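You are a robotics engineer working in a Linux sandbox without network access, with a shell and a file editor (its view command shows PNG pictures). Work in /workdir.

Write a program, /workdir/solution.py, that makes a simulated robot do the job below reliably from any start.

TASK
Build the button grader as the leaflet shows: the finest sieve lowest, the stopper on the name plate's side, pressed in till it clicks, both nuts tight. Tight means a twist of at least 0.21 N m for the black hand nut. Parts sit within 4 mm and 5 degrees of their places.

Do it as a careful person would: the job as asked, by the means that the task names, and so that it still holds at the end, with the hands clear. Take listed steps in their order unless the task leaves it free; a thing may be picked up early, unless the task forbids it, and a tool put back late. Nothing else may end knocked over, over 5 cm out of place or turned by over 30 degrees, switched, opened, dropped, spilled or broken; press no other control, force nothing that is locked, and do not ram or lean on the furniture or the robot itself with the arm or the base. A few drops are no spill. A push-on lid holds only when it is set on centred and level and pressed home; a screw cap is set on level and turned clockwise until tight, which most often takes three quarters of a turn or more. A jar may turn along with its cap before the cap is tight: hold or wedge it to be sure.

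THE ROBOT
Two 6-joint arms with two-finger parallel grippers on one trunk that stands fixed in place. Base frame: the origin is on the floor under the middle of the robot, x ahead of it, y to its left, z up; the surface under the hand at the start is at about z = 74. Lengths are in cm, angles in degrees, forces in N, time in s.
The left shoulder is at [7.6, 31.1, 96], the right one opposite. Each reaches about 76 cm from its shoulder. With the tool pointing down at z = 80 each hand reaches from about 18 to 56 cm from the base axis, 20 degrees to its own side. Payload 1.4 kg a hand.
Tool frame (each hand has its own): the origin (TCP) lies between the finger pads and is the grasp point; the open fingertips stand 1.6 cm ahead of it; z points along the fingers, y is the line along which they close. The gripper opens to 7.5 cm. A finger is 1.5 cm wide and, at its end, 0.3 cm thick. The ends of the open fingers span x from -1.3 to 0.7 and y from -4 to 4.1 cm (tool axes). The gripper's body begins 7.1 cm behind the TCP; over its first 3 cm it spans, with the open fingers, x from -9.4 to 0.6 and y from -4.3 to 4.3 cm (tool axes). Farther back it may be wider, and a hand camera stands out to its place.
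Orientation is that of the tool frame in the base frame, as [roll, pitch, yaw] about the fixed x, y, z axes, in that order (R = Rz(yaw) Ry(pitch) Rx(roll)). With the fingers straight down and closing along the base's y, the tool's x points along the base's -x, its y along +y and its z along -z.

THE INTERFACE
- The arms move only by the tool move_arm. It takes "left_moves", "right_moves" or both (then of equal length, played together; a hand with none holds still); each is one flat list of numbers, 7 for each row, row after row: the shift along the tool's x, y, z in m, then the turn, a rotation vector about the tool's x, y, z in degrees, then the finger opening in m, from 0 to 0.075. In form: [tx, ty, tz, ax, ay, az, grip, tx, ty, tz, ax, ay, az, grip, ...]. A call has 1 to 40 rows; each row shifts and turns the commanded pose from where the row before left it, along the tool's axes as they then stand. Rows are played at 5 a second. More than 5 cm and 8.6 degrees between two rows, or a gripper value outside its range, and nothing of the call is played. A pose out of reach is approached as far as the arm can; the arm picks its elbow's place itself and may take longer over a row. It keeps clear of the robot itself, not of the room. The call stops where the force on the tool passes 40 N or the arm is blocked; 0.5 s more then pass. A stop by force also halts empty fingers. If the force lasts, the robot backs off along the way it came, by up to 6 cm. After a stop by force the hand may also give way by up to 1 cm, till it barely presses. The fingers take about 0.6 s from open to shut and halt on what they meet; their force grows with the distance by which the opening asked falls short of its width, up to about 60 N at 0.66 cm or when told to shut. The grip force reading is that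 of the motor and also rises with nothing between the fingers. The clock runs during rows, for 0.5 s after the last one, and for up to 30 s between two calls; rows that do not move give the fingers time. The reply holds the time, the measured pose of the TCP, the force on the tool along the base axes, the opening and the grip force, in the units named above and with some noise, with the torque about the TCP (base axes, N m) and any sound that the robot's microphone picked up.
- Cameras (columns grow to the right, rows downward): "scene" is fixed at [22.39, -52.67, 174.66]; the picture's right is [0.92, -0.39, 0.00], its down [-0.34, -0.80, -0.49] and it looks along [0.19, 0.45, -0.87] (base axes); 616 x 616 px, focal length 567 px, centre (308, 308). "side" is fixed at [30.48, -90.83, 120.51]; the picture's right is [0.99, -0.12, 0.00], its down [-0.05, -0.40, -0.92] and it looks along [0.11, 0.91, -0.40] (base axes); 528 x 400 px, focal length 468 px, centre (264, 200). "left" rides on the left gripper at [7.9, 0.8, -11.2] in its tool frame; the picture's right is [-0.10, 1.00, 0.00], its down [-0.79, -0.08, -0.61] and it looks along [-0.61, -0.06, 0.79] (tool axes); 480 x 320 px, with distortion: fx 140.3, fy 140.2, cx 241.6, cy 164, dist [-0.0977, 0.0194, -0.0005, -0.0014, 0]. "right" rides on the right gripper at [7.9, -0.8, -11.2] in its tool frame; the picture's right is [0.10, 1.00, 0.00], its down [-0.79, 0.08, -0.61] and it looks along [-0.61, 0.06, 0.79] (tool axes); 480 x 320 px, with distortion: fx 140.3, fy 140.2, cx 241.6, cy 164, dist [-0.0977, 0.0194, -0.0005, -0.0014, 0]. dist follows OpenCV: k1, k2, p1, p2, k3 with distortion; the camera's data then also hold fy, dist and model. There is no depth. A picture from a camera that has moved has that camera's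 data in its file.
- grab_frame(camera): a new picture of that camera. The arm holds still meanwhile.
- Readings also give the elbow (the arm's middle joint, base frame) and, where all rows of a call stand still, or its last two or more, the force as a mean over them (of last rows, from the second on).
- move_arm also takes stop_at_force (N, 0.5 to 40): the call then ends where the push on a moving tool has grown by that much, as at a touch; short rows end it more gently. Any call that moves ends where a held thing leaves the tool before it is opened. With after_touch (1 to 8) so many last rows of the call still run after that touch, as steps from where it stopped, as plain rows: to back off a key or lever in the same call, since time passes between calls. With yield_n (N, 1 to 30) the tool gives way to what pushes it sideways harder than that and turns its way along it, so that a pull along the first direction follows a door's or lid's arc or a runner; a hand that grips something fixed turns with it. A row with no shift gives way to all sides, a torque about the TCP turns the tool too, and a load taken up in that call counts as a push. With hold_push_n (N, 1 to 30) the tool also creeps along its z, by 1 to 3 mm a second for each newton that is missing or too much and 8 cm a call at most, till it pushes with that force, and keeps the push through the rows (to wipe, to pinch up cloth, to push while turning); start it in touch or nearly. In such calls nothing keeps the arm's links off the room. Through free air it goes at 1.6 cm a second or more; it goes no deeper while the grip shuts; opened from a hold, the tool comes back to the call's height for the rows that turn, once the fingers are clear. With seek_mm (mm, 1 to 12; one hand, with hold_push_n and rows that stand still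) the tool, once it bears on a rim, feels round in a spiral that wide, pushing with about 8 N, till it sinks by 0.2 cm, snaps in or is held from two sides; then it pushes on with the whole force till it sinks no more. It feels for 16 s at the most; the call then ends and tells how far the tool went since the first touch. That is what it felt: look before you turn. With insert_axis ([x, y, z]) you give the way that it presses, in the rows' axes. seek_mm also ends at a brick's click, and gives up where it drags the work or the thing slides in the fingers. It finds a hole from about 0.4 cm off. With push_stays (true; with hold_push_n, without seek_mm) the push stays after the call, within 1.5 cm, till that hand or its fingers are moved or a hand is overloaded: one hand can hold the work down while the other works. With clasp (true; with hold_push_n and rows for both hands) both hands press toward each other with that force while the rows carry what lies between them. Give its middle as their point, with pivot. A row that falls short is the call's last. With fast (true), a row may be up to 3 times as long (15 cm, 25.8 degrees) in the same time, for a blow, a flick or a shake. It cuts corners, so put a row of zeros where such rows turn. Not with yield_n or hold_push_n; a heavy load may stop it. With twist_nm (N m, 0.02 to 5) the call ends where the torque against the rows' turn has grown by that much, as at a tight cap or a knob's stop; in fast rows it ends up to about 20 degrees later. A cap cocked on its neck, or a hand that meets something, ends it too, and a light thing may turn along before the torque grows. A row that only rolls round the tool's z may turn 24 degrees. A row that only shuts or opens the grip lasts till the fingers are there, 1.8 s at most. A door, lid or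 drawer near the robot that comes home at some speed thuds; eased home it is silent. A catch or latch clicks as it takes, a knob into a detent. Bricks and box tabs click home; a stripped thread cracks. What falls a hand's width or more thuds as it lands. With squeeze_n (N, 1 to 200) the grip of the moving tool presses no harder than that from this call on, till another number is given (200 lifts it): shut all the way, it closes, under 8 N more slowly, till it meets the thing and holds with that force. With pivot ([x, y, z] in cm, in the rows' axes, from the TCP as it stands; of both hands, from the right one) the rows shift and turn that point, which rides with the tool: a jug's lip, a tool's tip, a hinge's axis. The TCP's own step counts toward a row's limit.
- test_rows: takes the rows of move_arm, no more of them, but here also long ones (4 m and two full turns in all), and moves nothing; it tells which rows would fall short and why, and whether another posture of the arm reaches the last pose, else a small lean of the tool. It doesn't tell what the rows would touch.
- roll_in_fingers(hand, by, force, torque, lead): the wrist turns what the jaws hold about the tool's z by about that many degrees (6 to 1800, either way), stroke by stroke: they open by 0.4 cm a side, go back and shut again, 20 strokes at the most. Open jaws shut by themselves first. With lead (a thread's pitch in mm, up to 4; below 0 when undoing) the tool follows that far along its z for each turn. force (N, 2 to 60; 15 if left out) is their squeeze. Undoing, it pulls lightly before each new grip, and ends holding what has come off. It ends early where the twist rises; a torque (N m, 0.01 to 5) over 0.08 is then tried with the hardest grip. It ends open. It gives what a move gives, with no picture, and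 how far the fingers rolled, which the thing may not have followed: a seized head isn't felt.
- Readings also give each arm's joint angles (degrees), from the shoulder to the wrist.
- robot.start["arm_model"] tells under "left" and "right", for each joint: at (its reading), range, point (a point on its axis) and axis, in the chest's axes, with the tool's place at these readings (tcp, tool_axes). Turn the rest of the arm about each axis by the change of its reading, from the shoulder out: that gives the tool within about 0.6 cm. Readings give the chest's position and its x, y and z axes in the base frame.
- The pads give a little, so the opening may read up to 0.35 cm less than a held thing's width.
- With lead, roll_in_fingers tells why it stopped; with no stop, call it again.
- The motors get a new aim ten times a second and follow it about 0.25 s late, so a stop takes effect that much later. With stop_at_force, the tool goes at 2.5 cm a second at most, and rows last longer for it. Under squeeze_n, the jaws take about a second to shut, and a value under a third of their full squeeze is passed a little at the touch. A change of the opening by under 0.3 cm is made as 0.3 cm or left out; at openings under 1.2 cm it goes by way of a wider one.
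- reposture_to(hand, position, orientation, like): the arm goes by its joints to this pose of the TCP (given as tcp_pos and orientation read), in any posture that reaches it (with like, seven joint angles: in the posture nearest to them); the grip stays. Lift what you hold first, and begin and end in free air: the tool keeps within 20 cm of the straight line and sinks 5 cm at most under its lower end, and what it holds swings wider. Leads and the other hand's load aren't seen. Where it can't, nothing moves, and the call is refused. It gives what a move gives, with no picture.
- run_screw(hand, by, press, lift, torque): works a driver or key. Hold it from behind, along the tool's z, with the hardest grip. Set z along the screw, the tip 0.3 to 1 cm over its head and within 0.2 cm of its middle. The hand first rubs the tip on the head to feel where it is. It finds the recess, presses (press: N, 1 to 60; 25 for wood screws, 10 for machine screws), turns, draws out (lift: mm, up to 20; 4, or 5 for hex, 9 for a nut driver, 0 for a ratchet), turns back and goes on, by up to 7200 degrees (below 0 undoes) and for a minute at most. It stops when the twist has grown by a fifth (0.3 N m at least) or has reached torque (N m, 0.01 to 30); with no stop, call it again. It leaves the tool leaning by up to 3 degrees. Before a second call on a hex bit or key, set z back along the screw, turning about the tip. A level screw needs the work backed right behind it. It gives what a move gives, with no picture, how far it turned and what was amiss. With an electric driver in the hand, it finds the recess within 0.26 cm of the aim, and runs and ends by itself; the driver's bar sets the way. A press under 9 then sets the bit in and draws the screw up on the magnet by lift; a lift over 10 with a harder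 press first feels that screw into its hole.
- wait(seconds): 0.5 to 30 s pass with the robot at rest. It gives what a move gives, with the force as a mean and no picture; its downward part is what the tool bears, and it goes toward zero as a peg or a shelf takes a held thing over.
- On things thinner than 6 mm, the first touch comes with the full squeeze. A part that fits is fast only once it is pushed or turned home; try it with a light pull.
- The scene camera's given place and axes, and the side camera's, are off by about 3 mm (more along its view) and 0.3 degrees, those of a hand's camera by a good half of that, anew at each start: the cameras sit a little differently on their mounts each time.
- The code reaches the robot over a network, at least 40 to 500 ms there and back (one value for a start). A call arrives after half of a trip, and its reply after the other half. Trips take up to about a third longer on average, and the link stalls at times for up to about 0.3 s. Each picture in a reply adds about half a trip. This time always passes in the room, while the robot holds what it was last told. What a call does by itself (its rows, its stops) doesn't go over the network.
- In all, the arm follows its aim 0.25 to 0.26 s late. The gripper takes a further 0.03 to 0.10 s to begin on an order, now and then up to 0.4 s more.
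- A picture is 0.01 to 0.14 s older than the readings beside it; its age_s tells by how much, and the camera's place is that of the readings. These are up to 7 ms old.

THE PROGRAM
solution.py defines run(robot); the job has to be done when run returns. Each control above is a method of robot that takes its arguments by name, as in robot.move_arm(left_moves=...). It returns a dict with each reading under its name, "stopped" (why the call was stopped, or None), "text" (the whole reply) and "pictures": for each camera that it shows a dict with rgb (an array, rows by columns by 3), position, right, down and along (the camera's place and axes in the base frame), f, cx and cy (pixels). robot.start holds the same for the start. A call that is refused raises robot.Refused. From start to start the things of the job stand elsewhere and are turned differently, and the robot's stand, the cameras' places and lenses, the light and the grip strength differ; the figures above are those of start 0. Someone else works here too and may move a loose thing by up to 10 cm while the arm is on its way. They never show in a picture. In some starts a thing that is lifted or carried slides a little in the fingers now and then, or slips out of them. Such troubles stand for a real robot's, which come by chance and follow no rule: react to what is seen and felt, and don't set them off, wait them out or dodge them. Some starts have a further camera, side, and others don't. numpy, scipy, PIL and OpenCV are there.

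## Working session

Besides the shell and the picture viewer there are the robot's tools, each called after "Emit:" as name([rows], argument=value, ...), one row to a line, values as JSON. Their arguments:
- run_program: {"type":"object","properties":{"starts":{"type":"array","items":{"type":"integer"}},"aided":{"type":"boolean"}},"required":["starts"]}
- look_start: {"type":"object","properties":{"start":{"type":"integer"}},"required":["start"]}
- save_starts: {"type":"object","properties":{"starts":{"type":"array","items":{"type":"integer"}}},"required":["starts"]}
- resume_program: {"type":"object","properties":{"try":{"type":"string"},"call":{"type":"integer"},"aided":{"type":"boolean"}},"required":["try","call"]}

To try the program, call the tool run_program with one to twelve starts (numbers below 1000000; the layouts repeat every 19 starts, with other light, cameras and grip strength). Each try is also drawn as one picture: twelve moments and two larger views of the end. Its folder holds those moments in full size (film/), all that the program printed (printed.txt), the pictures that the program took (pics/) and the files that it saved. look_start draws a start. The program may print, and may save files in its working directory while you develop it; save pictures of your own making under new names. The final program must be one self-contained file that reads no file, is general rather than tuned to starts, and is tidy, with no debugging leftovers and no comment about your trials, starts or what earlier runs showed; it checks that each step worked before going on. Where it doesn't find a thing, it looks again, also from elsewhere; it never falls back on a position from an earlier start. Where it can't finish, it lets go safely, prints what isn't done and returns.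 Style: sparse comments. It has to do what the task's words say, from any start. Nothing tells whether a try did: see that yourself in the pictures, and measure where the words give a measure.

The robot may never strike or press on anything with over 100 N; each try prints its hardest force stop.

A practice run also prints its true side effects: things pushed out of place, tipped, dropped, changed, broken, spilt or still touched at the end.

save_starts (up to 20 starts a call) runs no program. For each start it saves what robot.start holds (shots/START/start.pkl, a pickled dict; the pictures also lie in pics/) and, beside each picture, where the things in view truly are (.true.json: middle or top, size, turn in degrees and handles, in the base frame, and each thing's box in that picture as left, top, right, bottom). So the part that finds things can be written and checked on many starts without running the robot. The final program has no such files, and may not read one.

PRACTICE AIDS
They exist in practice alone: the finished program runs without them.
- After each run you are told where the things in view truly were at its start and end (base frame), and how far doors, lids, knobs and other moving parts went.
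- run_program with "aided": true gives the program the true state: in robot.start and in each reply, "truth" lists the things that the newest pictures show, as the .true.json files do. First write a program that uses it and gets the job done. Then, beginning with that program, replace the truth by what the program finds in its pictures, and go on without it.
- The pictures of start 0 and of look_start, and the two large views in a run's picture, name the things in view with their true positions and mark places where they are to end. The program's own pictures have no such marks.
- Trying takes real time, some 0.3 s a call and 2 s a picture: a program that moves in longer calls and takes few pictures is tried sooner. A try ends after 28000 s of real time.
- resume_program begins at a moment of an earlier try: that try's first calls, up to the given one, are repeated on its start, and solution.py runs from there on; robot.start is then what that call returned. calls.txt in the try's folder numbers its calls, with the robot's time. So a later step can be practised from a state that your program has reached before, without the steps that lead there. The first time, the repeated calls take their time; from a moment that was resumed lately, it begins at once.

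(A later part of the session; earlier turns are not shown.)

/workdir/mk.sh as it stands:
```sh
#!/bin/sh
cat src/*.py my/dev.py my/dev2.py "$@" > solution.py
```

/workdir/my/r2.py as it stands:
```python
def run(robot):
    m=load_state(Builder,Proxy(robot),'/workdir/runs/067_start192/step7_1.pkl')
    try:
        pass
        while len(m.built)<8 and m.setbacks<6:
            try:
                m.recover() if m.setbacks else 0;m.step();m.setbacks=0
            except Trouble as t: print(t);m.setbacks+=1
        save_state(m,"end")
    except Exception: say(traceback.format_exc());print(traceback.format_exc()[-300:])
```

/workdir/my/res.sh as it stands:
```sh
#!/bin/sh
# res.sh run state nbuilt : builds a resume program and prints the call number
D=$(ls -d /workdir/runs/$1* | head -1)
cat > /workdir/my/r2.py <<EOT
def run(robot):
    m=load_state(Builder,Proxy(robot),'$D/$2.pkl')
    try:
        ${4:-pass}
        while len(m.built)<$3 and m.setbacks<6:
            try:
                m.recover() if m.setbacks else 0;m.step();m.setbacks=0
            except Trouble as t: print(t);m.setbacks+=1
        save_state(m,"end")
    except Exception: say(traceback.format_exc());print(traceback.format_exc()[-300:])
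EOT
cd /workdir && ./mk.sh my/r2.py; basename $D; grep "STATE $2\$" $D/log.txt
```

Emit:
run_program(starts=[190,191,193,195,196,197,198,199,200,202,145,146], aided=true)

```text
start 190: the program ran to its end; ended at 376 s after 191 calls; force stops 0; side effects: none; picture: runs/069_start190/film.png
truly, at the start (base frame, cm): grader base middle [49.3, 14.6, 86.4], turned -84.0 degrees; white catch pan middle [64.0, 55.2, 75.5], turned 103.0 degrees; red sieve middle [60.8, -7.1, 75.5], turned 95.0 degrees; yellow sieve middle [45.7, 37.6, 75.5], turned -83.0 degrees; green sieve middle [72.7, -22.5, 75.5], turned 113.0 degrees; blue sieve middle [47.2, 53.6, 75.5], turned -122.0 degrees; black sieve middle [44.1, -6.2, 75.5], turned -91.0 degrees; wooden lid middle [60.6, 34.4, 75.5], turned -94.0 degrees; cross bar middle [29.7, 25.6, 74.6], turned 91.0 degrees; rubber buffer middle [38.4, -40.3, 74.5], turned -65.0 degrees; rubber buffer middle [30.8, -2.6, 74.5], turned 49.0 degrees; orange stopper middle [33.0, -22.9, 75.1], turned -157.0 degrees; black hand nut middle [33.2, -12.1, 74.8], turned -123.0 degrees; black hand nut middle [48.9, -21.3, 74.8], turned -140.0 degrees
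truly, at the end (base frame, cm): grader base middle [49.3, 14.6, 86.4], turned -84.0 degrees; white catch pan middle [64.0, 55.2, 75.5], turned 103.0 degrees; red sieve middle [60.8, -7.1, 75.5], turned 95.0 degrees; yellow sieve middle [45.7, 37.6, 75.5], turned -83.0 degrees; green sieve middle [72.7, -22.5, 75.5], turned 113.0 degrees; blue sieve middle [47.2, 53.6, 75.5], turned -122.0 degrees; black sieve middle [44.1, -6.2, 75.5], turned -91.0 degrees; wooden lid middle [60.6, 34.4, 75.5], turned -94.0 degrees; cross bar middle [29.7, 25.6, 74.6], turned 91.0 degrees; rubber buffer middle [38.4, -40.3, 74.5], turned -65.0 degrees; rubber buffer middle [30.8, -2.6, 74.5], turned 49.0 degrees; orange stopper middle [34.0, -20.3, 75.1], turned -125.0 degrees; black hand nut middle [33.2, -12.1, 74.8], turned -123.0 degrees; black hand nut middle [48.9, -21.3, 74.8], turned -140.0 degrees
true 0 judged 0; true 90 judged 90; true 180 judged 180; The stopper has fallen over.
true 90 judged 90; The stopper has fallen over.
true 90 judged 90; The stopper has fallen over.
true 0 judged 0; END 0

start 191: the program ran to its end; ended at 378 s after 164 calls; force stops 0; side effects: none; picture: runs/069_start191/film.png
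truly, at the start (base frame, cm): grader base middle [45.1, 9.4, 86.4], turned 177.0 degrees; white catch pan middle [54.7, 48.4, 75.5], turned -120.0 degrees; red sieve middle [50.5, -8.3, 75.5], turned 109.0 degrees; yellow sieve middle [31.0, 32.3, 75.5], turned 70.0 degrees; green sieve middle [36.2, -28.8, 75.5], turned 170.0 degrees; blue sieve middle [35.6, 56.3, 75.5], turned 83.0 degrees; black sieve middle [27.1, -13.8, 75.5], turned 165.0 degrees; wooden lid middle [49.1, 26.3, 75.5], turned -66.0 degrees; cross bar middle [23.2, 7.0, 74.6], turned 112.0 degrees; rubber buffer middle [32.0, -39.1, 74.5], turned 179.0 degrees; rubber buffer middle [49.9, -23.9, 74.5], turned 158.0 degrees; orange stopper middle [37.6, -7.7, 75.1], turned 22.0 degrees; black hand nut middle [20.9, -26.5, 74.8], turned 179.0 degrees; black hand nut middle [22.1, -32.1, 74.8], turned 153.0 degrees; leaflet middle [74.2, 8.4, 87.3], turned -96.0 degrees
truly, at the end (base frame, cm): grader base middle [45.1, 9.4, 86.4], turned 177.0 degrees; white catch pan middle [54.7, 48.4, 75.5], turned -120.0 degrees; red sieve middle [50.5, -8.3, 75.5], turned 109.0 degrees; yellow sieve middle [31.0, 32.3, 75.5], turned 70.0 degrees; green sieve middle [36.2, -28.8, 75.5], turned 170.0 degrees; blue sieve middle [35.6, 56.3, 75.5], turned 83.0 degrees; black sieve middle [27.1, -13.8, 75.5], turned 165.0 degrees; wooden lid middle [49.1, 26.3, 75.5], turned -66.0 degrees; cross bar middle [23.2, 7.0, 74.6], turned 112.0 degrees; rubber buffer middle [32.0, -39.1, 74.5], turned 179.0 degrees; rubber buffer middle [49.9, -23.9, 74.5], turned 158.0 degrees; orange stopper middle [28.4, 19.2, 75.1], turned 171.0 degrees; black hand nut middle [20.9, -26.5, 74.8], turned 179.0 degrees;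 black hand nut middle [22.1, -32.1, 74.8], turned 153.0 degrees
true 0 judged 0; true 90 judged 90; true 180 judged 180; The stopper has fallen over.
true 90 judged 90; The stopper has fallen over.
true 0 judged 0; END 0

start 193: the program ran to its end; ended at 275 s after 148 calls; force stops 0; side effects: none; picture: runs/069_start193/film.png
truly, at the start (base frame, cm): grader base middle [45.7, 6.4, 86.4], turned -90.0 degrees; white catch pan middle [59.8, 42.5, 75.5], turned -62.0 degrees; red sieve middle [59.4, -15.9, 75.5], turned 171.0 degrees; yellow sieve middle [34.6, 30.9, 75.5], turned -76.0 degrees; green sieve middle [56.6, -39.0, 75.5], turned -39.0 degrees; blue sieve middle [34.0, 47.2, 75.5], turned 167.0 degrees; black sieve middle [37.3, -16.2, 75.5], turned -11.0 degrees; wooden lid middle [59.8, 26.1, 75.5], turned -84.0 degrees; cross bar middle [30.2, 10.8, 74.6], turned -63.0 degrees; rubber buffer middle [40.6, -27.4, 74.5], turned -148.0 degrees; rubber buffer middle [32.6, -33.6, 74.5], turned 17.0 degrees; orange stopper middle [39.9, -47.0, 75.1], turned -104.0 degrees; black hand nut middle [27.3, -29.6, 74.8], turned -136.0 degrees; black hand nut middle [35.1, -28.1, 74.8], turned 30.0 degrees
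truly, at the end (base frame, cm): grader base middle [45.7, 6.4, 86.4], turned -90.0 degrees; white catch pan middle [59.8, 42.5, 75.5], turned -62.0 degrees; red sieve middle [59.4, -15.9, 75.5], turned 171.0 degrees; yellow sieve middle [34.6, 30.9, 75.5], turned -76.0 degrees; green sieve middle [56.6, -39.0, 75.5], turned -39.0 degrees; blue sieve middle [34.0, 47.2, 75.5], turned 167.0 degrees; black sieve middle [37.3, -16.2, 75.5], turned -11.0 degrees; wooden lid middle [59.8, 26.1, 75.5], turned -84.0 degrees; cross bar middle [30.2, 10.8, 74.6], turned -63.0 degrees; rubber buffer middle [40.6, -27.4, 74.5], turned -148.0 degrees; rubber buffer middle [32.6, -33.6, 74.5], turned 17.0 degrees; orange stopper middle [38.3, -52.8, 75.1], turned -122.0 degrees; black hand nut middle [27.3, -29.6, 74.8], turned -136.0 degrees; black hand nut middle [35.1, -28.1, 74.8], turned 30.0 degrees; red button box middle [82.0, -50.0, 76.5], turned -96.0 degrees
true 0 judged 0; true 90 judged 90; true 180 judged 180; The stopper has fallen over.
true 90 judged 90; The stopper has fallen over.
true 0 judged 0; END 0

start 195: the program ran to its end; ended at 275 s after 135 calls; force stops 0; side effects: gr stopper is still touched; picture: runs/069_start195/film.png
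truly, at the start (base frame, cm): grader base middle [53.3, 16.7, 86.4], turned -91.0 degrees; white catch pan middle [76.0, 49.1, 75.5], turned -130.0 degrees; red sieve middle [62.6, -5.5, 75.5], turned -106.0 degrees; yellow sieve middle [39.1, 39.1, 75.5], turned -96.0 degrees; green sieve middle [47.2, -30.4, 75.5], turned -161.0 degrees; blue sieve middle [38.5, 56.5, 75.5], turned 172.0 degrees; black sieve middle [36.1, -12.6, 75.5], turned -1.0 degrees; wooden lid middle [60.1, 39.3, 75.5], turned -85.0 degrees; cross bar middle [35.5, 18.2, 74.6], turned -81.0 degrees; rubber buffer middle [30.8, -23.2, 74.5], turned -87.0 degrees; rubber buffer middle [38.4, -0.6, 74.5], turned -131.0 degrees; orange stopper middle [50.7, -1.0, 75.1], turned -151.0 degrees; black hand nut middle [72.9, -25.2, 74.8], turned 9.0 degrees; black hand nut middle [51.5, -15.6, 74.8], turned -37.0 degrees
truly, at the end (base frame, cm): grader base middle [53.3, 16.7, 86.4], turned -91.0 degrees; white catch pan middle [76.0, 49.1, 75.5], turned -130.0 degrees; red sieve middle [62.6, -5.5, 75.5], turned -106.0 degrees; yellow sieve middle [39.1, 39.1, 75.5], turned -96.0 degrees; green sieve middle [47.2, -30.4, 75.5], turned -161.0 degrees; blue sieve middle [38.5, 56.5, 75.5], turned 172.0 degrees; black sieve middle [36.1, -12.6, 75.5], turned -1.0 degrees; wooden lid middle [60.1, 39.3, 75.5], turned -85.0 degrees; cross bar middle [35.5, 18.2, 74.6], turned -81.0 degrees; rubber buffer middle [30.8, -23.2, 74.5], turned -87.0 degrees; rubber buffer middle [38.4, -0.6, 74.5], turned -131.0 degrees; orange stopper middle [41.3, 25.0, 75.5], turned -58.0 degrees; black hand nut middle [72.9, -25.2, 74.8], turned 9.0 degrees; black hand nut middle [51.5, -15.6, 74.8], turned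 -37.0 degrees
true 0 judged 0; true 90 judged 90; true 180 judged 180; The stopper has fallen over.
true 66 judged 90; The stopper has fallen over.
thing, "was not gripped")
    ~~~~~~~~~^^^^^^^^^^^^^^^^^^^^^^^^^^
  File "solution.py", line 1580, in lose
    raise Trouble(f"the {thing.kind} {why}")
<run_path>.Trouble: the stopper was not gripped

END 91

start 196: the program ran to its end; ended at 277 s after 136 calls; force stops 0; side effects: gr stopper is still touched; picture: runs/069_start196/film.png
truly, at the start (base frame, cm): grader base middle [60.4, 9.6, 86.4], turned 39.0 degrees; white catch pan middle [57.1, 53.2, 75.5], turned 156.0 degrees; red sieve middle [64.6, -16.1, 75.5], turned -109.0 degrees; yellow sieve middle [42.1, 33.9, 75.5], turned -82.0 degrees; green sieve middle [53.9, -37.1, 75.5], turned 13.0 degrees; blue sieve middle [40.3, 51.3, 75.5], turned -67.0 degrees; black sieve middle [46.8, -10.7, 75.5], turned -88.0 degrees; wooden lid middle [68.7, 36.5, 75.5], turned -161.0 degrees; cross bar middle [44.3, 11.4, 74.6], turned -90.0 degrees; rubber buffer middle [48.3, -22.4, 74.5], turned 13.0 degrees; rubber buffer middle [41.7, -41.8, 74.5], turned 48.0 degrees; orange stopper middle [36.8, 7.8, 75.1], turned -19.0 degrees; black hand nut middle [38.7, -30.5, 74.8], turned -170.0 degrees; black hand nut middle [37.8, -21.7, 74.8], turned 4.0 degrees
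truly, at the end (base frame, cm): grader base middle [60.4, 9.6, 86.4], turned 39.0 degrees; white catch pan middle [57.1, 53.2, 75.5], turned 156.0 degrees; red sieve middle [64.6, -16.1, 75.5], turned -109.0 degrees; yellow sieve middle [42.1, 33.9, 75.5], turned -82.0 degrees; green sieve middle [53.9, -37.1, 75.5], turned 13.0 degrees; blue sieve middle [40.3, 51.3, 75.5], turned -67.0 degrees; black sieve middle [46.8, -10.7, 75.5], turned -88.0 degrees; wooden lid middle [68.7, 36.5, 75.5], turned -161.0 degrees; cross bar middle [44.3, 11.4, 74.6], turned -90.0 degrees; rubber buffer middle [48.3, -22.4, 74.5], turned 13.0 degrees; rubber buffer middle [41.7, -41.8, 74.5], turned 48.0 degrees; orange stopper middle [37.6, 23.1, 75.5], turned 10.0 degrees; black hand nut middle [38.7, -30.5, 74.8], turned -170.0 degrees; black hand nut middle [37.8, -21.7, 74.8], turned 4.0 degrees
true 0 judged 0; true 90 judged 90; true 160 judged 180; The stopper has fallen over.
true 66 judged 90; The stopper has fallen over.
thing, "was not gripped")
    ~~~~~~~~~^^^^^^^^^^^^^^^^^^^^^^^^^^
  File "solution.py", line 1580, in lose
    raise Trouble(f"the {thing.kind} {why}")
<run_path>.Trouble: the stopper was not gripped

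END 74

start 197: the program ran to its end; ended at 414 s after 187 calls; force stops 0; side effects: none; picture: runs/069_start197/film.png
truly, at the start (base frame, cm): grader base middle [53.4, 6.1, 86.4], turned -95.0 degrees; white catch pan middle [74.3, 44.9, 75.5], turned -162.0 degrees; red sieve middle [45.9, -27.4, 75.5], turned -113.0 degrees; yellow sieve middle [42.8, 28.0, 75.5], turned -88.0 degrees; green sieve middle [71.6, -32.3, 75.5], turned 110.0 degrees; blue sieve middle [45.1, 47.7, 75.5], turned -3.0 degrees; black sieve middle [35.7, -8.0, 75.5], turned -30.0 degrees; wooden lid middle [58.7, 31.8, 75.5], turned -92.0 degrees; cross bar middle [31.7, 22.8, 74.6], turned -97.0 degrees; rubber buffer middle [43.4, -45.6, 74.5], turned 180.0 degrees; rubber buffer middle [64.2, -18.0, 74.5], turned 89.0 degrees; orange stopper middle [38.5, 13.2, 75.1], turned -122.0 degrees; black hand nut middle [33.4, 5.9, 74.8], turned 8.0 degrees; black hand nut middle [57.3, -32.1, 74.8], turned 16.0 degrees
truly, at the end (base frame, cm): grader base middle [53.4, 6.1, 86.4], turned -95.0 degrees; white catch pan middle [74.3, 44.9, 75.5], turned -162.0 degrees; red sieve middle [45.9, -27.4, 75.5], turned -113.0 degrees; yellow sieve middle [42.8, 28.0, 75.5], turned -88.0 degrees; green sieve middle [71.6, -32.3, 75.5], turned 110.0 degrees; blue sieve middle [45.1, 47.7, 75.5], turned -3.0 degrees; black sieve middle [35.7, -8.0, 75.5], turned -30.0 degrees; wooden lid middle [58.7, 31.8, 75.5], turned -92.0 degrees; cross bar middle [31.7, 22.8, 74.6], turned -97.0 degrees; rubber buffer middle [43.4, -45.6, 74.5], turned 180.0 degrees; rubber buffer middle [64.2, -18.0, 74.5], turned 89.0 degrees; orange stopper middle [42.3, 9.7,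 75.1], turned 12.0 degrees; black hand nut middle [33.4, 5.9, 74.8], turned 8.0 degrees; black hand nut middle [57.3, -32.1, 74.8], turned 16.0 degrees; leaflet middle [81.1, 7.7, 87.3], turned -76.0 degrees
true 0 judged 0; true 90 judged 90; true 180 judged 180; The stopper has fallen over.
true 90 judged 90; The stopper has fallen over.
true 90 judged 90; The stopper has fallen over.
true 0 judged 0; END 0

start 198: the program ran to its end; ended at 299 s after 154 calls; force stops 0; side effects: none; picture: runs/069_start198/film.png
truly, at the start (base frame, cm): grader base middle [39.1, 19.6, 86.4], turned -95.0 degrees; white catch pan middle [53.8, 61.2, 75.5], turned -126.0 degrees; red sieve middle [50.0, -2.2, 75.5], turned -116.0 degrees; yellow sieve middle [30.0, 41.3, 75.5], turned -70.0 degrees; green sieve middle [34.5, -30.9, 75.5], turned 25.0 degrees; blue sieve middle [35.0, 70.5, 75.5], turned -81.0 degrees; black sieve middle [30.6, -3.8, 75.5], turned -45.0 degrees; wooden lid middle [47.3, 39.8, 75.5], turned -92.0 degrees; cross bar middle [51.7, 20.5, 74.6], turned 99.0 degrees; rubber buffer middle [19.3, -0.1, 74.5], turned -107.0 degrees; rubber buffer middle [23.5, -29.5, 74.5], turned 131.0 degrees; orange stopper middle [23.4, -19.8, 75.1], turned -101.0 degrees; black hand nut middle [50.2, -14.8, 74.8], turned 136.0 degrees; black hand nut middle [45.9, -21.4, 74.8], turned -126.0 degrees; leaflet middle [71.5, 14.6, 87.3], turned -92.0 degrees
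truly, at the end (base frame, cm): grader base middle [39.1, 19.6, 86.4], turned -95.0 degrees; white catch pan middle [53.8, 61.2, 75.5], turned -126.0 degrees; red sieve middle [50.0, -2.2, 75.5], turned -116.0 degrees; yellow sieve middle [30.0, 41.3, 75.5], turned -70.0 degrees; green sieve middle [34.5, -30.9, 75.5], turned 25.0 degrees; blue sieve middle [35.0, 70.5, 75.5], turned -81.0 degrees; black sieve middle [30.6, -3.8, 75.5], turned -45.0 degrees; wooden lid middle [47.3, 39.8, 75.5], turned -92.0 degrees; cross bar middle [51.7, 20.5, 74.6], turned 99.0 degrees; rubber buffer middle [19.3, -0.1, 74.5], turned -107.0 degrees; rubber buffer middle [23.5, -29.5, 74.5], turned 131.0 degrees; orange stopper middle [34.9, -19.2, 75.1], turned -120.0 degrees; black hand nut middle [50.2, -14.8, 74.8], turned 136.0 degrees; black hand nut middle [45.9, -21.4, 74.8], turned -126.0 degrees; black button box middle [78.0, -24.0, 76.5], turned -87.0 degrees
true 0 judged 0; true 90 judged 90; true 90 judged 90; The stopper has fallen over.
true 90 judged 90; The stopper has fallen over.
true 0 judged 0; END 0

start 199: the program ran to its end; ended at 369 s after 163 calls; force stops 0; side effects: none; picture: runs/069_start199/film.png
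truly, at the start (base frame, cm): grader base middle [44.2, 13.7, 86.4], turned -83.0 degrees; white catch pan middle [60.6, 53.7, 75.5], turned -43.0 degrees; red sieve middle [47.1, -7.4, 75.5], turned -89.0 degrees; yellow sieve middle [31.9, 34.6, 75.5], turned -105.0 degrees; green sieve middle [55.6, -24.9, 75.5], turned -144.0 degrees; blue sieve middle [28.1, 54.1, 75.5], turned -54.0 degrees; black sieve middle [33.0, -6.8, 75.5], turned -85.0 degrees; wooden lid middle [48.9, 35.6, 75.5], turned -100.0 degrees; cross bar middle [25.4, 17.3, 74.6], turned 136.0 degrees; rubber buffer middle [32.7, 6.0, 74.5], turned 12.0 degrees; rubber buffer middle [20.9, -15.0, 74.5], turned -85.0 degrees; orange stopper middle [21.8, 1.4, 75.1], turned 156.0 degrees; black hand nut middle [56.2, -2.8, 74.8], turned -99.0 degrees; black hand nut middle [42.8, -36.1, 74.8], turned 149.0 degrees; leaflet middle [72.1, 12.7, 87.3], turned -82.0 degrees
truly, at the end (base frame, cm): grader base middle [44.2, 13.7, 86.4], turned -83.0 degrees; white catch pan middle [60.6, 53.7, 75.5], turned -43.0 degrees; red sieve middle [47.1, -7.4, 75.5], turned -89.0 degrees; yellow sieve middle [31.9, 34.6, 75.5], turned -105.0 degrees; green sieve middle [55.6, -24.9, 75.5], turned -144.0 degrees; blue sieve middle [28.1, 54.1, 75.5], turned -54.0 degrees; black sieve middle [33.0, -6.8, 75.5], turned -85.0 degrees; wooden lid middle [48.9, 35.6, 75.5], turned -100.0 degrees; cross bar middle [25.4, 17.3, 74.6], turned 136.0 degrees; rubber buffer middle [32.7, 6.0, 74.5], turned 12.0 degrees; rubber buffer middle [20.9, -15.0, 74.5], turned -85.0 degrees; orange stopper middle [22.8, -38.2, 75.1], turned -32.0 degrees; black hand nut middle [56.2, -2.8, 74.8], turned -99.0 degrees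; black hand nut middle [42.8, -36.1, 74.8], turned 149.0 degrees
true 0 judged 0; true 66 judged 90; true 180 judged 180; The stopper has fallen over.
true 90 judged 90; The stopper has fallen over.
true 0 judged 0; END 0

start 200: the program ran to its end; ended at 495 s after 191 calls; force stops 0; side effects: none; picture: runs/069_start200/film.png
truly, at the start (base frame, cm): grader base middle [59.9, 7.9, 86.4], turned -95.0 degrees; white catch pan middle [66.6, 46.5, 75.5], turned 137.0 degrees; red sieve middle [58.9, -13.9, 75.5], turned 165.0 degrees; yellow sieve middle [38.6, 31.5, 75.5], turned 84.0 degrees; green sieve middle [57.5, -31.5, 75.5], turned -78.0 degrees; blue sieve middle [43.7, 47.8, 75.5], turned -77.0 degrees; black sieve middle [36.6, -15.0, 75.5], turned -114.0 degrees; wooden lid middle [60.4, 28.9, 75.5], turned 12.0 degrees; cross bar middle [34.0, 10.7, 74.6], turned -118.0 degrees; rubber buffer middle [41.6, -46.7, 74.5], turned 77.0 degrees; rubber buffer middle [30.9, -39.7, 74.5], turned -143.0 degrees; orange stopper middle [46.7, 9.5, 75.1], turned -133.0 degrees; black hand nut middle [46.4, -42.4, 74.8], turned -90.0 degrees; black hand nut middle [36.5, -27.0, 74.8], turned -95.0 degrees
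truly, at the end (base frame, cm): grader base middle [59.9, 7.9, 86.4], turned -95.0 degrees; white catch pan middle [66.6, 46.5, 75.5], turned 137.0 degrees; red sieve middle [58.9, -13.9, 75.5], turned 165.0 degrees; yellow sieve middle [38.6, 31.5, 75.5], turned 84.0 degrees; green sieve middle [57.5, -31.5, 75.5], turned -78.0 degrees; blue sieve middle [43.7, 47.8, 75.5], turned -77.0 degrees; black sieve middle [36.6, -15.0, 75.5], turned -114.0 degrees; wooden lid middle [60.4, 28.9, 75.5], turned 12.0 degrees; cross bar middle [34.0, 10.7, 74.6], turned -118.0 degrees; rubber buffer middle [41.6, -46.7, 74.5], turned 77.0 degrees; rubber buffer middle [30.9, -39.7, 74.5], turned -143.0 degrees; orange stopper middle [45.8, 10.1, 75.1], turned -123.0 degrees; black hand nut middle [46.4, -42.4, 74.8], turned -90.0 degrees; black hand nut middle [36.5, -27.0, 74.8], turned -95.0 degrees; leaflet middle [83.8, 5.2, 87.3], turned -96.0 degrees
true 0 judged 0; true 90 judged 90; true 180 judged 180; The stopper has fallen over.
true 90 judged 90; The stopper has fallen over.
true 90 judged 90; The stopper has fallen over.
true 0 judged 0; END 0

start 202: the program ran to its end; ended at 270 s after 134 calls; force stops 0; side effects: none; picture: runs/069_start202/film.png
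truly, at the start (base frame, cm): grader base middle [48.7, 6.1, 86.4], turned -83.0 degrees; white catch pan middle [55.7, 46.4, 75.5], turned 11.0 degrees; red sieve middle [60.6, -18.3, 75.5], turned 0.0 degrees; yellow sieve middle [37.3, 26.0, 75.5], turned -90.0 degrees; green sieve middle [60.7, -33.7, 75.5], turned -139.0 degrees; blue sieve middle [37.0, 43.0, 75.5], turned 70.0 degrees; black sieve middle [40.3, -19.1, 75.5], turned -102.0 degrees; wooden lid middle [57.0, 27.7, 75.5], turned -78.0 degrees; cross bar middle [31.0, 0.4, 74.6], turned -99.0 degrees; rubber buffer middle [33.8, -35.7, 74.5], turned -12.0 degrees; rubber buffer middle [52.3, -46.4, 74.5], turned -98.0 degrees; orange stopper middle [65.1, 2.8, 75.1], turned -9.0 degrees; black hand nut middle [34.1, -31.0, 74.8], turned 110.0 degrees; black hand nut middle [46.1, -38.0, 74.8], turned 54.0 degrees
truly, at the end (base frame, cm): grader base middle [48.7, 6.1, 86.4], turned -83.0 degrees; white catch pan middle [55.7, 46.4, 75.5], turned 11.0 degrees; red sieve middle [60.6, -18.3, 75.5], turned 0.0 degrees; yellow sieve middle [37.3, 26.0, 75.5], turned -90.0 degrees; green sieve middle [60.7, -33.7, 75.5], turned -139.0 degrees; blue sieve middle [37.0, 43.0, 75.5], turned 70.0 degrees; black sieve middle [40.3, -19.1, 75.5], turned -102.0 degrees; wooden lid middle [57.0, 27.7, 75.5], turned -78.0 degrees; cross bar middle [31.5, 7.4, 74.6], turned -99.0 degrees; rubber buffer middle [33.8, -35.7, 74.5], turned -12.0 degrees; rubber buffer middle [52.3, -46.4, 74.5], turned -98.0 degrees; orange stopper middle [36.2, -3.8, 75.1], turned 25.0 degrees; black hand nut middle [34.1, -31.0, 74.8], turned 110.0 degrees; black hand nut middle [46.1, -38.0, 74.8], turned 54.0 degrees
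true 0 judged 0; true 0 judged 0; true 90 judged 90; The stopper has fallen over.
true 0 judged 0; END 0

start 145: the program ran to its end; ended at 258 s after 126 calls; force stops 0; side effects: none; picture: runs/069_start145/film.png
truly, at the start (base frame, cm): grader base middle [48.7, 6.1, 86.4], turned -83.0 degrees; white catch pan middle [55.7, 46.4, 75.5], turned 11.0 degrees; red sieve middle [60.6, -18.3, 75.5], turned 0.0 degrees; yellow sieve middle [37.3, 26.0, 75.5], turned -90.0 degrees; green sieve middle [60.7, -33.7, 75.5], turned -139.0 degrees; blue sieve middle [37.0, 43.0, 75.5], turned 70.0 degrees; black sieve middle [40.3, -19.1, 75.5], turned -102.0 degrees; wooden lid middle [57.0, 27.7, 75.5], turned -78.0 degrees; cross bar middle [31.0, 0.4, 74.6], turned -99.0 degrees; rubber buffer middle [33.8, -35.7, 74.5], turned -12.0 degrees; rubber buffer middle [52.3, -46.4, 74.5], turned -98.0 degrees; orange stopper middle [65.1, 2.8, 75.1], turned -9.0 degrees; black hand nut middle [34.1, -31.0, 74.8], turned 110.0 degrees; black hand nut middle [46.1, -38.0, 74.8], turned 54.0 degrees
truly, at the end (base frame, cm): grader base middle [48.7, 6.1, 86.4], turned -83.0 degrees; white catch pan middle [55.7, 46.4, 75.5], turned 11.0 degrees; red sieve middle [60.6, -18.3, 75.5], turned 0.0 degrees; yellow sieve middle [37.3, 26.0, 75.5], turned -90.0 degrees; green sieve middle [60.7, -33.7, 75.5], turned -139.0 degrees; blue sieve middle [37.0, 43.0, 75.5], turned 70.0 degrees; black sieve middle [40.3, -19.1, 75.5], turned -102.0 degrees; wooden lid middle [57.0, 27.7, 75.5], turned -78.0 degrees; cross bar middle [31.0, 0.4, 74.6], turned -99.0 degrees; rubber buffer middle [33.8, -35.7, 74.5], turned -12.0 degrees; rubber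 buffer middle [52.3, -46.4, 74.5], turned -98.0 degrees; orange stopper middle [36.2, -3.8, 75.1], turned 25.0 degrees; black hand nut middle [34.1, -31.0, 74.8], turned 110.0 degrees; black hand nut middle [46.1, -38.0, 74.8], turned 54.0 degrees
true 0 judged 0; true 0 judged 0; true 90 judged 90; The stopper has fallen over.
true 0 judged 0; END 0

start 146: the program ran to its end; ended at 149 s after 72 calls; force stops 0; side effects: gr stopper is still touched; picture: runs/069_start146/film.png
truly, at the start (base frame, cm): grader base middle [49.8, 10.8, 86.4], turned -91.0 degrees; white catch pan middle [61.2, 55.5, 75.5], turned -24.0 degrees; red sieve middle [63.2, -10.8, 75.5], turned 171.0 degrees; yellow sieve middle [42.6, 35.0, 75.5], turned -118.0 degrees; green sieve middle [70.4, -26.6, 75.5], turned -112.0 degrees; blue sieve middle [40.3, 55.2, 75.5], turned -123.0 degrees; black sieve middle [34.7, -11.7, 75.5], turned -103.0 degrees; wooden lid middle [59.5, 33.8, 75.5], turned -92.0 degrees; cross bar middle [34.6, 12.5, 74.6], turned 98.0 degrees; rubber buffer middle [50.2, -39.4, 74.5], turned -145.0 degrees; rubber buffer middle [44.7, -23.4, 74.5], turned -23.0 degrees; orange stopper middle [36.8, -29.7, 75.1], turned -23.0 degrees; black hand nut middle [32.4, -40.6, 74.8], turned -7.0 degrees; black hand nut middle [51.6, -19.4, 74.8], turned -16.0 degrees
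truly, at the end (base frame, cm): grader base middle [49.8, 10.8, 86.4], turned -91.0 degrees; white catch pan middle [61.2, 55.5, 75.5], turned -24.0 degrees; red sieve middle [63.2, -10.8, 75.5], turned 171.0 degrees; yellow sieve middle [42.6, 35.0, 75.5], turned -118.0 degrees; green sieve middle [70.4, -26.6, 75.5], turned -112.0 degrees; blue sieve middle [40.3, 55.2, 75.5], turned -123.0 degrees; black sieve middle [34.7, -11.7, 75.5], turned -103.0 degrees; wooden lid middle [59.5, 33.8, 75.5], turned -92.0 degrees; cross bar middle [34.6, 12.5, 74.6], turned 98.0 degrees; rubber buffer middle [50.2, -39.4, 74.5], turned -145.0 degrees; rubber buffer middle [44.7, -23.4, 74.5], turned -23.0 degrees; orange stopper middle [38.2, 24.1, 75.5], turned 145.0 degrees; black hand nut middle [32.4, -40.6, 74.8], turned -7.0 degrees; black hand nut middle [51.6, -19.4, 74.8], turned -16.0 degrees
true 0 judged 0; true 90 judged 90; thing, "was not gripped")
    ~~~~~~~~~^^^^^^^^^^^^^^^^^^^^^^^^^^
  File "solution.py", line 1580, in lose
    raise Trouble(f"the {thing.kind} {why}")
<run_path>.Trouble: the stopper was not gripped

END 90
```

```bash
cd /workdir && for s in 195 196 146; do echo == $s; grep -n "pick stopper\|width\|TROUBLE\|sight stopper" runs/069_start$s/log.txt | tail -6 | cut -c1-190; done; echo; grep -h "width" runs/069_start*/log.txt | awk '{print $NF}' | sort -n | tr '\n' ' '; sed -n 139,260p src/j_parts.py
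```

```text
== 195
43: 248 #111   sight stopper [20. 18.] rel [  -7.85  -11.42    4.65   42.84 -119.2   -91.56] TRUE [ -8.52 -10.65   3.29] 59.0 107 hand [-0.11  0.01 -0.13 -0.09  0.03  0.21]
61: 289 #125 pick stopper [  41.3   24.5 -148.9] left 0.0 40
62: 295 #128   sight stopper [83. 55.] rel [ -7.46 -11.81   1.58  81.27 -44.73 -45.1 ] TRUE [ -8.48 -12.45   0.49] -13.0 66  
64: 297 #131   sight stopper [80. 52.] rel [ -7.47 -11.81   1.55  80.51 -44.08 -45.19] TRUE [ -8.48 -12.45   0.49] -13.0 66  
66: 299 #134   width 2.02
67: 299 #134 TROUBLE the stopper was not gripped
== 196
63: 244 #112   sight stopper [42. 36.] rel [ -9.76  25.08   4.93  21.27 132.44 102.12] TRUE [-9.7  26.    3.29] -18.0 105 hand [-0.04  0.23 -0.22  0.25 -0.44  0.23]
89: 280 #124 pick stopper [  38.9   22.1 -100.3] left 0.0 40
90: 286 #127   sight stopper [81. 53.] rel [  -8.77   24.27    1.75   37.92 -102.11 -104.72] TRUE [-9.8  24.92  0.49] -13.0 66  
92: 290 #131   sight stopper [76. 52.] rel [  -8.78   24.26    1.73   37.39 -101.44 -105.53] TRUE [-9.8  24.92  0.49] -13.0 66  
94: 292 #135   width 2.21
95: 292 #135 TROUBLE the stopper was not gripped
== 146
13: 130 #49   sight stopper [21. 15.] rel [-14.25 -11.09   4.74  68.63  35.99  47.  ] TRUE [-13.2  -11.73   3.89] -144.0 75 hand [ 0.03  0.17 -0.03  0.32 -0.19 -0.03]
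39: 173 #62 pick stopper [  39.6   23.  -123.8] left 0.0 30
40: 178 #65   sight stopper [57. 26.] rel [-12.64 -11.05   1.58  87.03 -26.   -26.09] TRUE [-12.99 -12.03   0.49] -124.0 90  
42: 181 #68   sight stopper [53. 20.] rel [-12.64 -11.03   1.59  86.7  -26.33 -26.54] TRUE [-12.99 -12.03   0.49] -124.0 90  
44: 183 #71   width 1.99
45: 183 #71 TROUBLE the stopper was not gripped

1.99 2.02 2.21 2.66 2.66 2.67 2.67 2.68 2.69 2.69 2.69 2.69 2.69 2.69 2.69 2.69 2.69 2.69 2.69 2.7 2.7 2.7 2.7 2.7 2.7 2.7 2.7 2.7 2.7 2.7 2.7 2.7 2.7 2.7 2.7 2.7 2.7 2.7 2.7 2.71 2.71 2.71 2.71 2.73 2.73 2.77 2.83     def pick(self, thing, move):
        """Takes a thing, whose axes are first renamed to suit the grasp at its goal."""
        arm, grasp, world = move.arm, move.place, self.world
        approach = askew(grasp.T, move.pick.skew)
        doubt = spread(thing, 0.15, 0.1, 0.6, 0.02) if on_table(thing.W) else spread(thing, 0.5, 2.5, 2.5)
        world.hang(thing, None, thing.W @ move.pick.T @ inv(grasp.T), doubt)
        self.rest(world.other(arm))
        world.views.clear()
        arm.failed.append(coordinates(thing.W @ approach))
        self.travel(arm, over(thing.W @ approach, HOVER), move.pick.opening)
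        for height in (2.3, 0):
            support = self.sight(arm, thing, spread(thing, 0.05, 0, 0.2, 0), *["scene"] * (not on_table(thing.W)))
            if not seen(support) or height and on_table(thing.W) and world.has_rival(thing):
                self.lose(thing, "is not where it was")
            self.reach(arm, over(thing.W @ approach, height), 0.12 + 0.04 * height)
        self.grip(arm, 0, 6 if thing.kind == "buffer" else 200)
        if abs(arm.width - grasp.width) > 0.4:
            self.lose(thing, "was not gripped")
        thing.T = thing.W @ approach @ inv(grasp.T)
        self.sight(arm, thing, np.maximum(spread(thing, 0.15, 0.15, 1.8, 0.015) * (1 + abs(move.pick.skew) / 10), doubt))
        arm.held, self.came_from = thing, thing.W
        world.hang(thing, arm.hand, thing.W, spread(thing, 0.06, 1.0, 0.7))
        arm.failed.pop()
        arm.unsettle(2)
        self.withdraw(arm, HOVER - 0.5)
        self.check_hold(arm)

    def check_hold(self, arm, *cameras, share=1.0):
        """Measures how the held thing lies in the fingers."""
        thing, world = arm.held, self.world
        if arm.width < 0.4:
            arm.held = None
            self.lose(thing, "has slipped out")
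        if thing.shape.radius > 3:
            self.belief.loosen(thing, share * SLIDE, about=arm.hand)
        else:
            self.belief.loosen(thing, spread(thing, 0.04 * share ** 2, share, 0, 0.15 * share))
        views, support = world.look(arm.name, *cameras)
        if share == 1 and thing.shape.radius > 3 and not seen(support[thing], 0.6):
            own, twin = Belief(), Body(thing.T, arm.hand, thing.kind)
            own.reset(twin, np.zeros(6))
            own.loosen(twin, 4 * SLIDE, about=arm.hand)
            wanted, got = own.fit(views, [twin], self.others(thing) + [twin, arm.hand], WIDE)[twin]
            if got > support[thing][1] + 0.2 * wanted:
                thing.T = twin.T
                self.belief.loosen(thing, 2 * SLIDE, about=arm.hand)
                support = self.belief.fit(views, world.things, world.scene, NARROW)
        return support[thing]

    def carry(self, arm, G, height):
        self.travel(arm, raised(G, height) @ inv(arm.held.T))
        self.check_hold(arm, "scene")
        if not seen(sum(self.world.support[thing] for thing in [self.base] + self.built), 0.25):
            self.lose(self.base, "is not where it was")

    def let_go(self, arm, parent):
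        thing, arm.held = arm.held, None
        if thing:
            self.world.hang(thing, parent, thing.W, spread(thing, 0.08, 0.6, 0.8))
        self.grip(arm, min(arm.width + 1.7, 7.5))
        arm.unsettle(2)

    def withdraw(self, arm, height=3.2):
        """Draws the hand up, and tips it as far as it must to stay within the joints' range."""
        place = coordinates((over if arm.place[2] < SHELF_TOP else raised)(arm.hand.W, height))
        T = tool_poses(place + np.outer((0, 3, -3, 6, -6, 9, -9, 12), (0, 0, 0, 0, 1, 0)))
        self.slide(arm, T[np.argmax(np.minimum(slack(arm.angles(T)), 0))], 0.5)

    def set_down(self, arm, W):
        thing = arm.held
        self.travel(arm, raised(W, 3) @ inv(thing.T))
        self.check_hold(arm, "scene")
        self.reach(arm, raised(W, 0.7) @ inv(thing.T), 0.25)
        self.slide(arm, raised(W, -0.15) @ inv(thing.T), 0.2, False)
        self.let_go(arm, None)
        self.world.hang(thing, None, flat(*thing.W[:2, 3], TABLE, yaw_of(thing.W)), spread(thing, 0.2, 0.1, 1.5, 0.02))
        self.withdraw(arm)
        if not seen(self.sight(arm, thing, np.zeros(6))):
            self.lose(thing, "did not stay where it was set down")

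    def plan_righting(self, thing):
        """The move that turns a fallen part so far that it tips on toward its foot, or first lays it where that can be done."""
        kind, things, period = thing.kind, self.others(thing), LOOKS[thing.kind][2]
        if lean_of(thing.W) > 135:
            now, then, yaws = 180, 105, range(0, 360, max(period, 15))
        else:
            upward = np.degrees(np.arctan2(-thing.W[2, 0], thing.W[2, 1]))
            now, then, yaws = 90, 40 if kind == "bar" else 22, [period * round(upward / period)]
        spots, ways = self.spots(thing, things, 40), list(itertools.product(self.arms.values(), fallen_grasps(kind, now)))
        places = np.array([W @ tipped_over(kind, lean) for lean in (then, now) for W in spots]
                          + [thing.W @ flat(0, 0, 0, yaw) for yaw in yaws])
        costs = [grasp.cost + Planner(self.world, arm, things, False).pose_costs(
            grasp.opening, places @ grasp.T, over(places @ grasp.T, HOVER)) for arm, grasp in ways]
        righting, laying, picking = np.split(np.array(costs), (len(spots), 2 * len(spots)), 1)
        onward = 10 + (laying + righting.min(1, keepdims=True, initial=np.inf)).min(0)
        total = picking.min(1, keepdims=True) + np.c_[righting, laying + onward]
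        if not np.isfinite(total).any():
            raise Trouble(f"found no way to set the {kind} upright")
        way, place = np.unravel_index(total.argmin(), total.shape)
        arm, grasp = ways[way]
        return Move(0, arm, grasp._replace(T=flat(0, 0, 0, yaws[picking[way].argmin()]) @ grasp.T), grasp), places[place]

    def turn_over(self, thing):
        move, W = self.plan_righting(thing)
        arm = move.arm
        self.pick(thing, move)
        self.travel(arm, raised(W, 3) @ inv(thing.T))
        self.check_hold(arm, "scene")
        self.reach(arm, raised(W, 0.25) @ inv(thing.T), 0.25)
        self.let_go(arm, None)
        self.slide(arm, arm.hand.W @ pose((0, 0, -3)))
        self.withdraw(arm)
        self.forget(thing)

    def plan_fetch(self, kind, seat, detours=0):
        """The cost of bringing a part to its seat, the part, the first move and, if it goes by the table, the place."""
        parts = [thing for thing in self.loose if thing.kind == kind]
        parts = [thing for thing in parts if not on_table(thing.W)] or parts
        places = self.seat_options(kind, self.goal(kind, seat), self.others(parts[0]))
        picks = {thing: self.pick_options(thing) for thing in parts}
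        thing = min(parts, key=lambda part: (best_move(picks[part], places).cost, cheapest(picks[part])))
        move = best_move(picks[thing], places)
```

```bash
cd /workdir && cp -r src my/src_069 && my/res.sh 067_start192 step7_1 9
```

```text
067_start192
 730 #391 STATE step7_1
```

Emit:
resume_program(try="067_start192", call=391, aided=true)

```text
start 192: the program ran to its end; ended at 1047 s after 156 calls; force stops 3, the hardest at 43 N; side effects: gr stopper is still touched; picture: runs/070_start192/film.png
truly, at the start (base frame, cm): grader base middle [43.4, 12.6, 86.4], turned -172.0 degrees; white catch pan middle [47.8, 63.7, 75.5], turned -179.0 degrees; red sieve middle [47.4, -4.4, 75.5], turned -98.0 degrees; yellow sieve middle [34.2, 33.6, 75.5], turned 0.0 degrees; green sieve middle [41.1, -29.1, 75.5], turned -178.0 degrees; blue sieve middle [30.8, 53.0, 75.5], turned 104.0 degrees; black sieve middle [28.5, -5.4, 75.5], turned -74.0 degrees; wooden lid middle [49.7, 38.9, 75.5], turned 78.0 degrees; cross bar middle [26.7, 15.5, 74.6], turned -86.0 degrees; rubber buffer middle [61.7, -10.5, 74.5], turned -121.0 degrees; rubber buffer middle [39.6, -18.0, 74.5], turned -171.0 degrees; orange stopper middle [18.1, -2.2, 75.1], turned 82.0 degrees; black hand nut middle [21.1, 15.4, 74.8], turned -172.0 degrees; black hand nut middle [24.0, -17.8, 74.8], turned 116.0 degrees; leaflet middle [73.5, 16.3, 87.3], turned -87.0 degrees
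truly, at the end (base frame, cm): grader base middle [34.8, 3.2, 86.4], turned -144.0 degrees; white catch pan middle [34.8, 3.3, 78.8], turned -144.0 degrees; red sieve middle [34.8, 3.2, 81.3], turned -55.0 degrees; yellow sieve middle [34.8, 3.2, 83.8], turned 35.0 degrees; green sieve middle [34.7, 3.1, 86.3], turned -145.0 degrees; blue sieve middle [34.7, 3.1, 88.8], turned 126.0 degrees; black sieve middle [34.7, 3.1, 91.3], turned 36.0 degrees; wooden lid middle [34.7, 3.2, 93.8], turned -144.0 degrees; cross bar middle [52.7, -8.4, 74.6], turned -138.0 degrees; rubber buffer middle [61.7, -10.5, 74.5], turned -121.0 degrees; rubber buffer middle [39.6, -18.0, 74.5], turned -171.0 degrees; orange stopper middle [30.4, -23.0, 79.1], turned -117.0 degrees; black hand nut middle [21.1, 15.4, 74.8], turned -172.0 degrees; black hand nut middle [24.0, -17.8, 74.8], turned 116.0 degrees
The stopper has fallen over.
The stopper has fallen over.
a move was stopped: stopped in row 2 (right hand): the force on the tool passed its limit at 43 N (the readings are from after the stop); the commanded pose is now the measured one
the stopper did not stay where it was set down
The stopper has fallen over.
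a move was stopped: stopped in row 2 (right hand): the force on the tool passed its limit at 43 N (the readings are from after the stop); the commanded pose is now the measured one
the stopper did not stay where it was set down
The stopper has fallen over.
a move was stopped: stopped in row 2 (right hand): the force on the tool passed its limit at 43 N (the readings are from after the stop); the commanded pose is now the measured one
```

```bash
cd /workdir && grep -v "judge\|    reach" runs/070_start192/log.txt | cut -c1-210 | head -90; tail -5 runs/070_start192/log.txt | cut -c1-200
```

```text
 238 #391 STATE rec391
 238 #391 recover
 238 #391 STATE step7_1
 238 #391 == stopper
 242 #394 flat_fits stopper ['1.46/4.90', '1.46/4.90']
 244 #394 free_fit stopper 1.5 [ 35.6  27.9 -91.8] z 75.3 lean 101
 244 #394 search []
 244 #394 look_closer stopper
 252 #399 turn_over stopper [  34.51   27.94   76.1  -179.99    0.01   -0.07]
 252 #399 pick stopper [34.5 27.9 -0. ] right 0.0 50
 257 #402 TRAVEL calls 2 from [ 23.95 -41.95 100.11  -5.72   8.31  -0.59] 3.39 to 4.9748
 258 #404   sight stopper [87. 66.] rel [ -14.23  -20.44    2.27  -96.97 -149.96    1.81] TRUE [-14.11 -20.78   0.09] 34.0 180  
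 261 #409   sight stopper [77. 56.] rel [ -14.17  -20.58    2.29  -97.3  -150.49    1.39] TRUE [-14.11 -20.78   0.09] 34.0 180  
 263 #413   width 2.67
 263 #414   sight stopper [47. 34.] rel [ -14.1   -20.44    2.31  -97.27 -150.45    1.29] TRUE [-14.21 -20.58   0.09] 34.0 180  
 265 #416   sight stopper [45. 34.] rel [ -14.09  -20.5     6.46  -96.86 -150.35    1.05] TRUE [-14.35 -20.6    4.19] 34.0 180 hand [ 0.03  0.09  0.06  0.03  0.25 -0.35]
 280 #421   sight stopper [44. 38.] rel [ 18.53  16.03   4.99 105.14  13.06  10.28] TRUE [18.84 14.87  3.49] -43.0 106 hand [ 0.03  0.09  0.04 -0.31  0.7  -0.35]
 281 #423 let_go
 285 #429 flat_fits stopper ['1.30/4.61', '1.28/4.56']
 287 #429 free_fit stopper 1.7 [  29.5  -21.1 -133.1] z 75.6 lean 96
 287 #429 search []
 287 #429 look_closer stopper
 293 #433 TRAVEL calls 2 from [ 24.02  42.15 100.37   4.95   8.47   0.07] 4.81 to 4.8
 301 #438 turn_over stopper [ 29.56 -20.92  75.5   47.28 -95.79 -95.84]
 302 #438 pick stopper [  29.6  -20.9 -127.5] right 0.0 10
 305 #441   sight stopper [74. 58.] rel [18.59 16.02  1.48 89.5  13.14 13.11] TRUE [18.92 14.81  0.49] 12.0 90  
 307 #445   sight stopper [52. 46.] rel [18.57 16.02  1.49 89.68 13.03 12.96] TRUE [18.92 14.81  0.49] 12.0 90  
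 309 #448   width 2.73
 310 #449   sight stopper [30. 26.] rel [18.73 16.13  1.51 88.26 12.44 12.7 ] TRUE [19.12 14.91  0.49] 25.0 89  
 311 #451   sight stopper [27. 25.] rel [18.97 16.09  5.54 88.06 12.28 12.85] TRUE [19.34 14.88  4.49] 26.0 89 hand [ 0.04  0.24 -0.03 -1.6  -0.4  -0.44]
 320 #454   sight stopper [36. 36.] rel [ 18.65  19.02   3.8   20.83  -9.01 -47.27] TRUE [18.4  18.52  3.79] 36.0 22 hand [ 0.05  0.24 -0.02 -1.7  -0.6  -0.44]
 322 #458 STOPPED stopped in row 2 (right hand): the force on the tool passed its limit at 43 N (the readings are from after the stop); the commanded pose is now the measured one
 322 #458 TEXT stops so far: 1, the hardest at 43 N
 322 #458 TEXT stopped in row 2 (right hand): the force on the tool passed its limit at 43 N (the readings are from after the stop); the commanded pose is now the measured one
 322 #458 TROUBLE a move was stopped: stopped in row 2 (right hand): the force on the tool passed its limit at 43 N (the readings are from after the stop); the commanded pose is now the measured one
 322 #458 STATE rec458
 322 #458 recover
 323 #459 TEXT stops so far: 1, the hardest at 43 N
 323 #459 set_down [  29.5  -21.1 -128.2]
 327 #460 TEXT stops so far: 1, the hardest at 43 N
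 329 #462   sight stopper [27. 24.] rel [19.48 15.73  4.01 87.88 12.09 14.78] TRUE [19.9  14.46  2.99] 33.0 89 hand [ 0.05  0.23 -0.03 -1.75 -0.68 -0.44]
 330 #463 TEXT stops so far: 1, the hardest at 43 N
 330 #464 TEXT stops so far: 1, the hardest at 43 N
 330 #464 let_go
 331 #465 TEXT stops so far: 1, the hardest at 43 N
 331 #466 TEXT stops so far: 1, the hardest at 43 N
 332 #467   sight stopper [44.  9.] rel [18.8  16.16  0.   -0.08 -0.02 16.01] TRUE [19.26 14.93  0.49] 16.0 90  
 332 #467 TROUBLE the stopper did not stay where it was set down
 332 #467 STATE rec467
 332 #467 recover
 332 #468 TEXT stops so far: 1, the hardest at 43 N
 334 #470 TEXT stops so far: 1, the hardest at 43 N
 334 #471 TEXT stops so far: 1, the hardest at 43 N
 335 #472 TEXT stops so far: 1, the hardest at 43 N
 335 #472 STATE step7_3
 335 #472 == stopper
 338 #475 flat_fits stopper ['1.26/4.29', '1.26/4.23']
 340 #475 free_fit stopper 1.8 [  29.4  -21.3 -127.8] z 75.5 lean 97
 340 #475 search []
 340 #475 look_closer stopper
 345 #477 TEXT stops so far: 1, the hardest at 43 N
 345 #478 TEXT stops so far: 1, the hardest at 43 N
 345 #478 TRAVEL calls 2 from [ 24.05  42.4  100.13   5.1    7.52  -0.29] 4.81 to 4.8
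 348 #480 TEXT stops so far: 1, the hardest at 43 N
 349 #481 TEXT stops so far: 1, the hardest at 43 N
 350 #482 TEXT stops so far: 1, the hardest at 43 N
 353 #483 turn_over stopper [ 29.37 -21.3   75.51  46.54 -96.4  -96.55]
 354 #483 pick stopper [  29.4  -21.3 -128.5] right 0.0 10
 355 #484 TEXT stops so far: 1, the hardest at 43 N
 357 #486   sight stopper [84. 69.] rel [18.95 16.17  1.48 88.74 12.14 12.32] TRUE [19.26 14.93  0.49] 16.0 90  
 357 #487 TEXT stops so far: 1, the hardest at 43 N
 359 #489   sight stopper [54. 48.] rel [18.96 16.18  1.48 88.65 12.01 12.21] TRUE [19.26 14.93  0.49] 16.0 90  
 359 #490 TEXT stops so far: 1, the hardest at 43 N
 360 #491 TEXT stops so far: 1, the hardest at 43 N
 360 #492 TEXT stops so far: 1, the hardest at 43 N
 360 #492   width 2.7
 361 #493   sight stopper [26. 25.] rel [18.98 16.23  1.47 88.51 12.2  12.43] TRUE [19.4  14.96  0.49] 16.0 90  
 362 #494 TEXT stops so far: 1, the hardest at 43 N
 362 #495   sight stopper [27. 26.] rel [18.85 16.27  5.51 88.6  12.42 12.3 ] TRUE [19.26 14.93  4.49] 16.0 90 hand [ 0.01  0.11  0.03 -0.03  0.44  0.19]
 367 #496 TEXT stops so far: 1, the hardest at 43 N
 369 #498   sight stopper [38. 38.] rel [ 19.46  18.56   3.43  20.92  -9.36 -47.15] TRUE [19.25 18.15  3.39] 30.0 23 hand [0.01 0.12 0.04 0.   0.58 0.19]
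 370 #499 TEXT stops so far: 1, the hardest at 43 N
 370 #500 TEXT stops so far: 1, the hardest at 43 N
 371 #501 STOPPED stopped in row 2 (right hand): the force on the tool passed its limit at 43 N (the readings are from after the stop); the commanded pose is now the measured one
 371 #501 TEXT stops so far: 2, the hardest at 43 N
 371 #501 TEXT stopped in row 2 (right hand): the force on the tool passed its limit at 43 N (the readings are from after the stop); the commanded pose is now the measured one
 371 #501 TROUBLE a move was stopped: stopped in row 2 (right hand): the force on the tool passed its limit at 43 N (the readings are from after the stop); the commanded pose is now the measured one
 371 #501 STATE rec501
 371 #501 recover
 371 #502 TEXT stops so far: 2, the hardest at 43 N
 418 #547 STOPPED stopped in row 2 (right hand): the force on the tool passed its limit at 43 N (the readings are from after the stop); the commanded pose is now the measured one
 418 #547 TEXT stops so far: 3, the hardest at 43 N
 418 #547 TEXT stopped in row 2 (right hand): the force on the tool passed its limit at 43 N (the readings are from after the stop); the commanded pose is now the measured one
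 418 #547 TROUBLE a move was stopped: stopped in row 2 (right hand): the force on the tool passed its limit at 43 N (the readings are from after the stop); the commanded pose is now the measured one
 418 #547 STATE end
```

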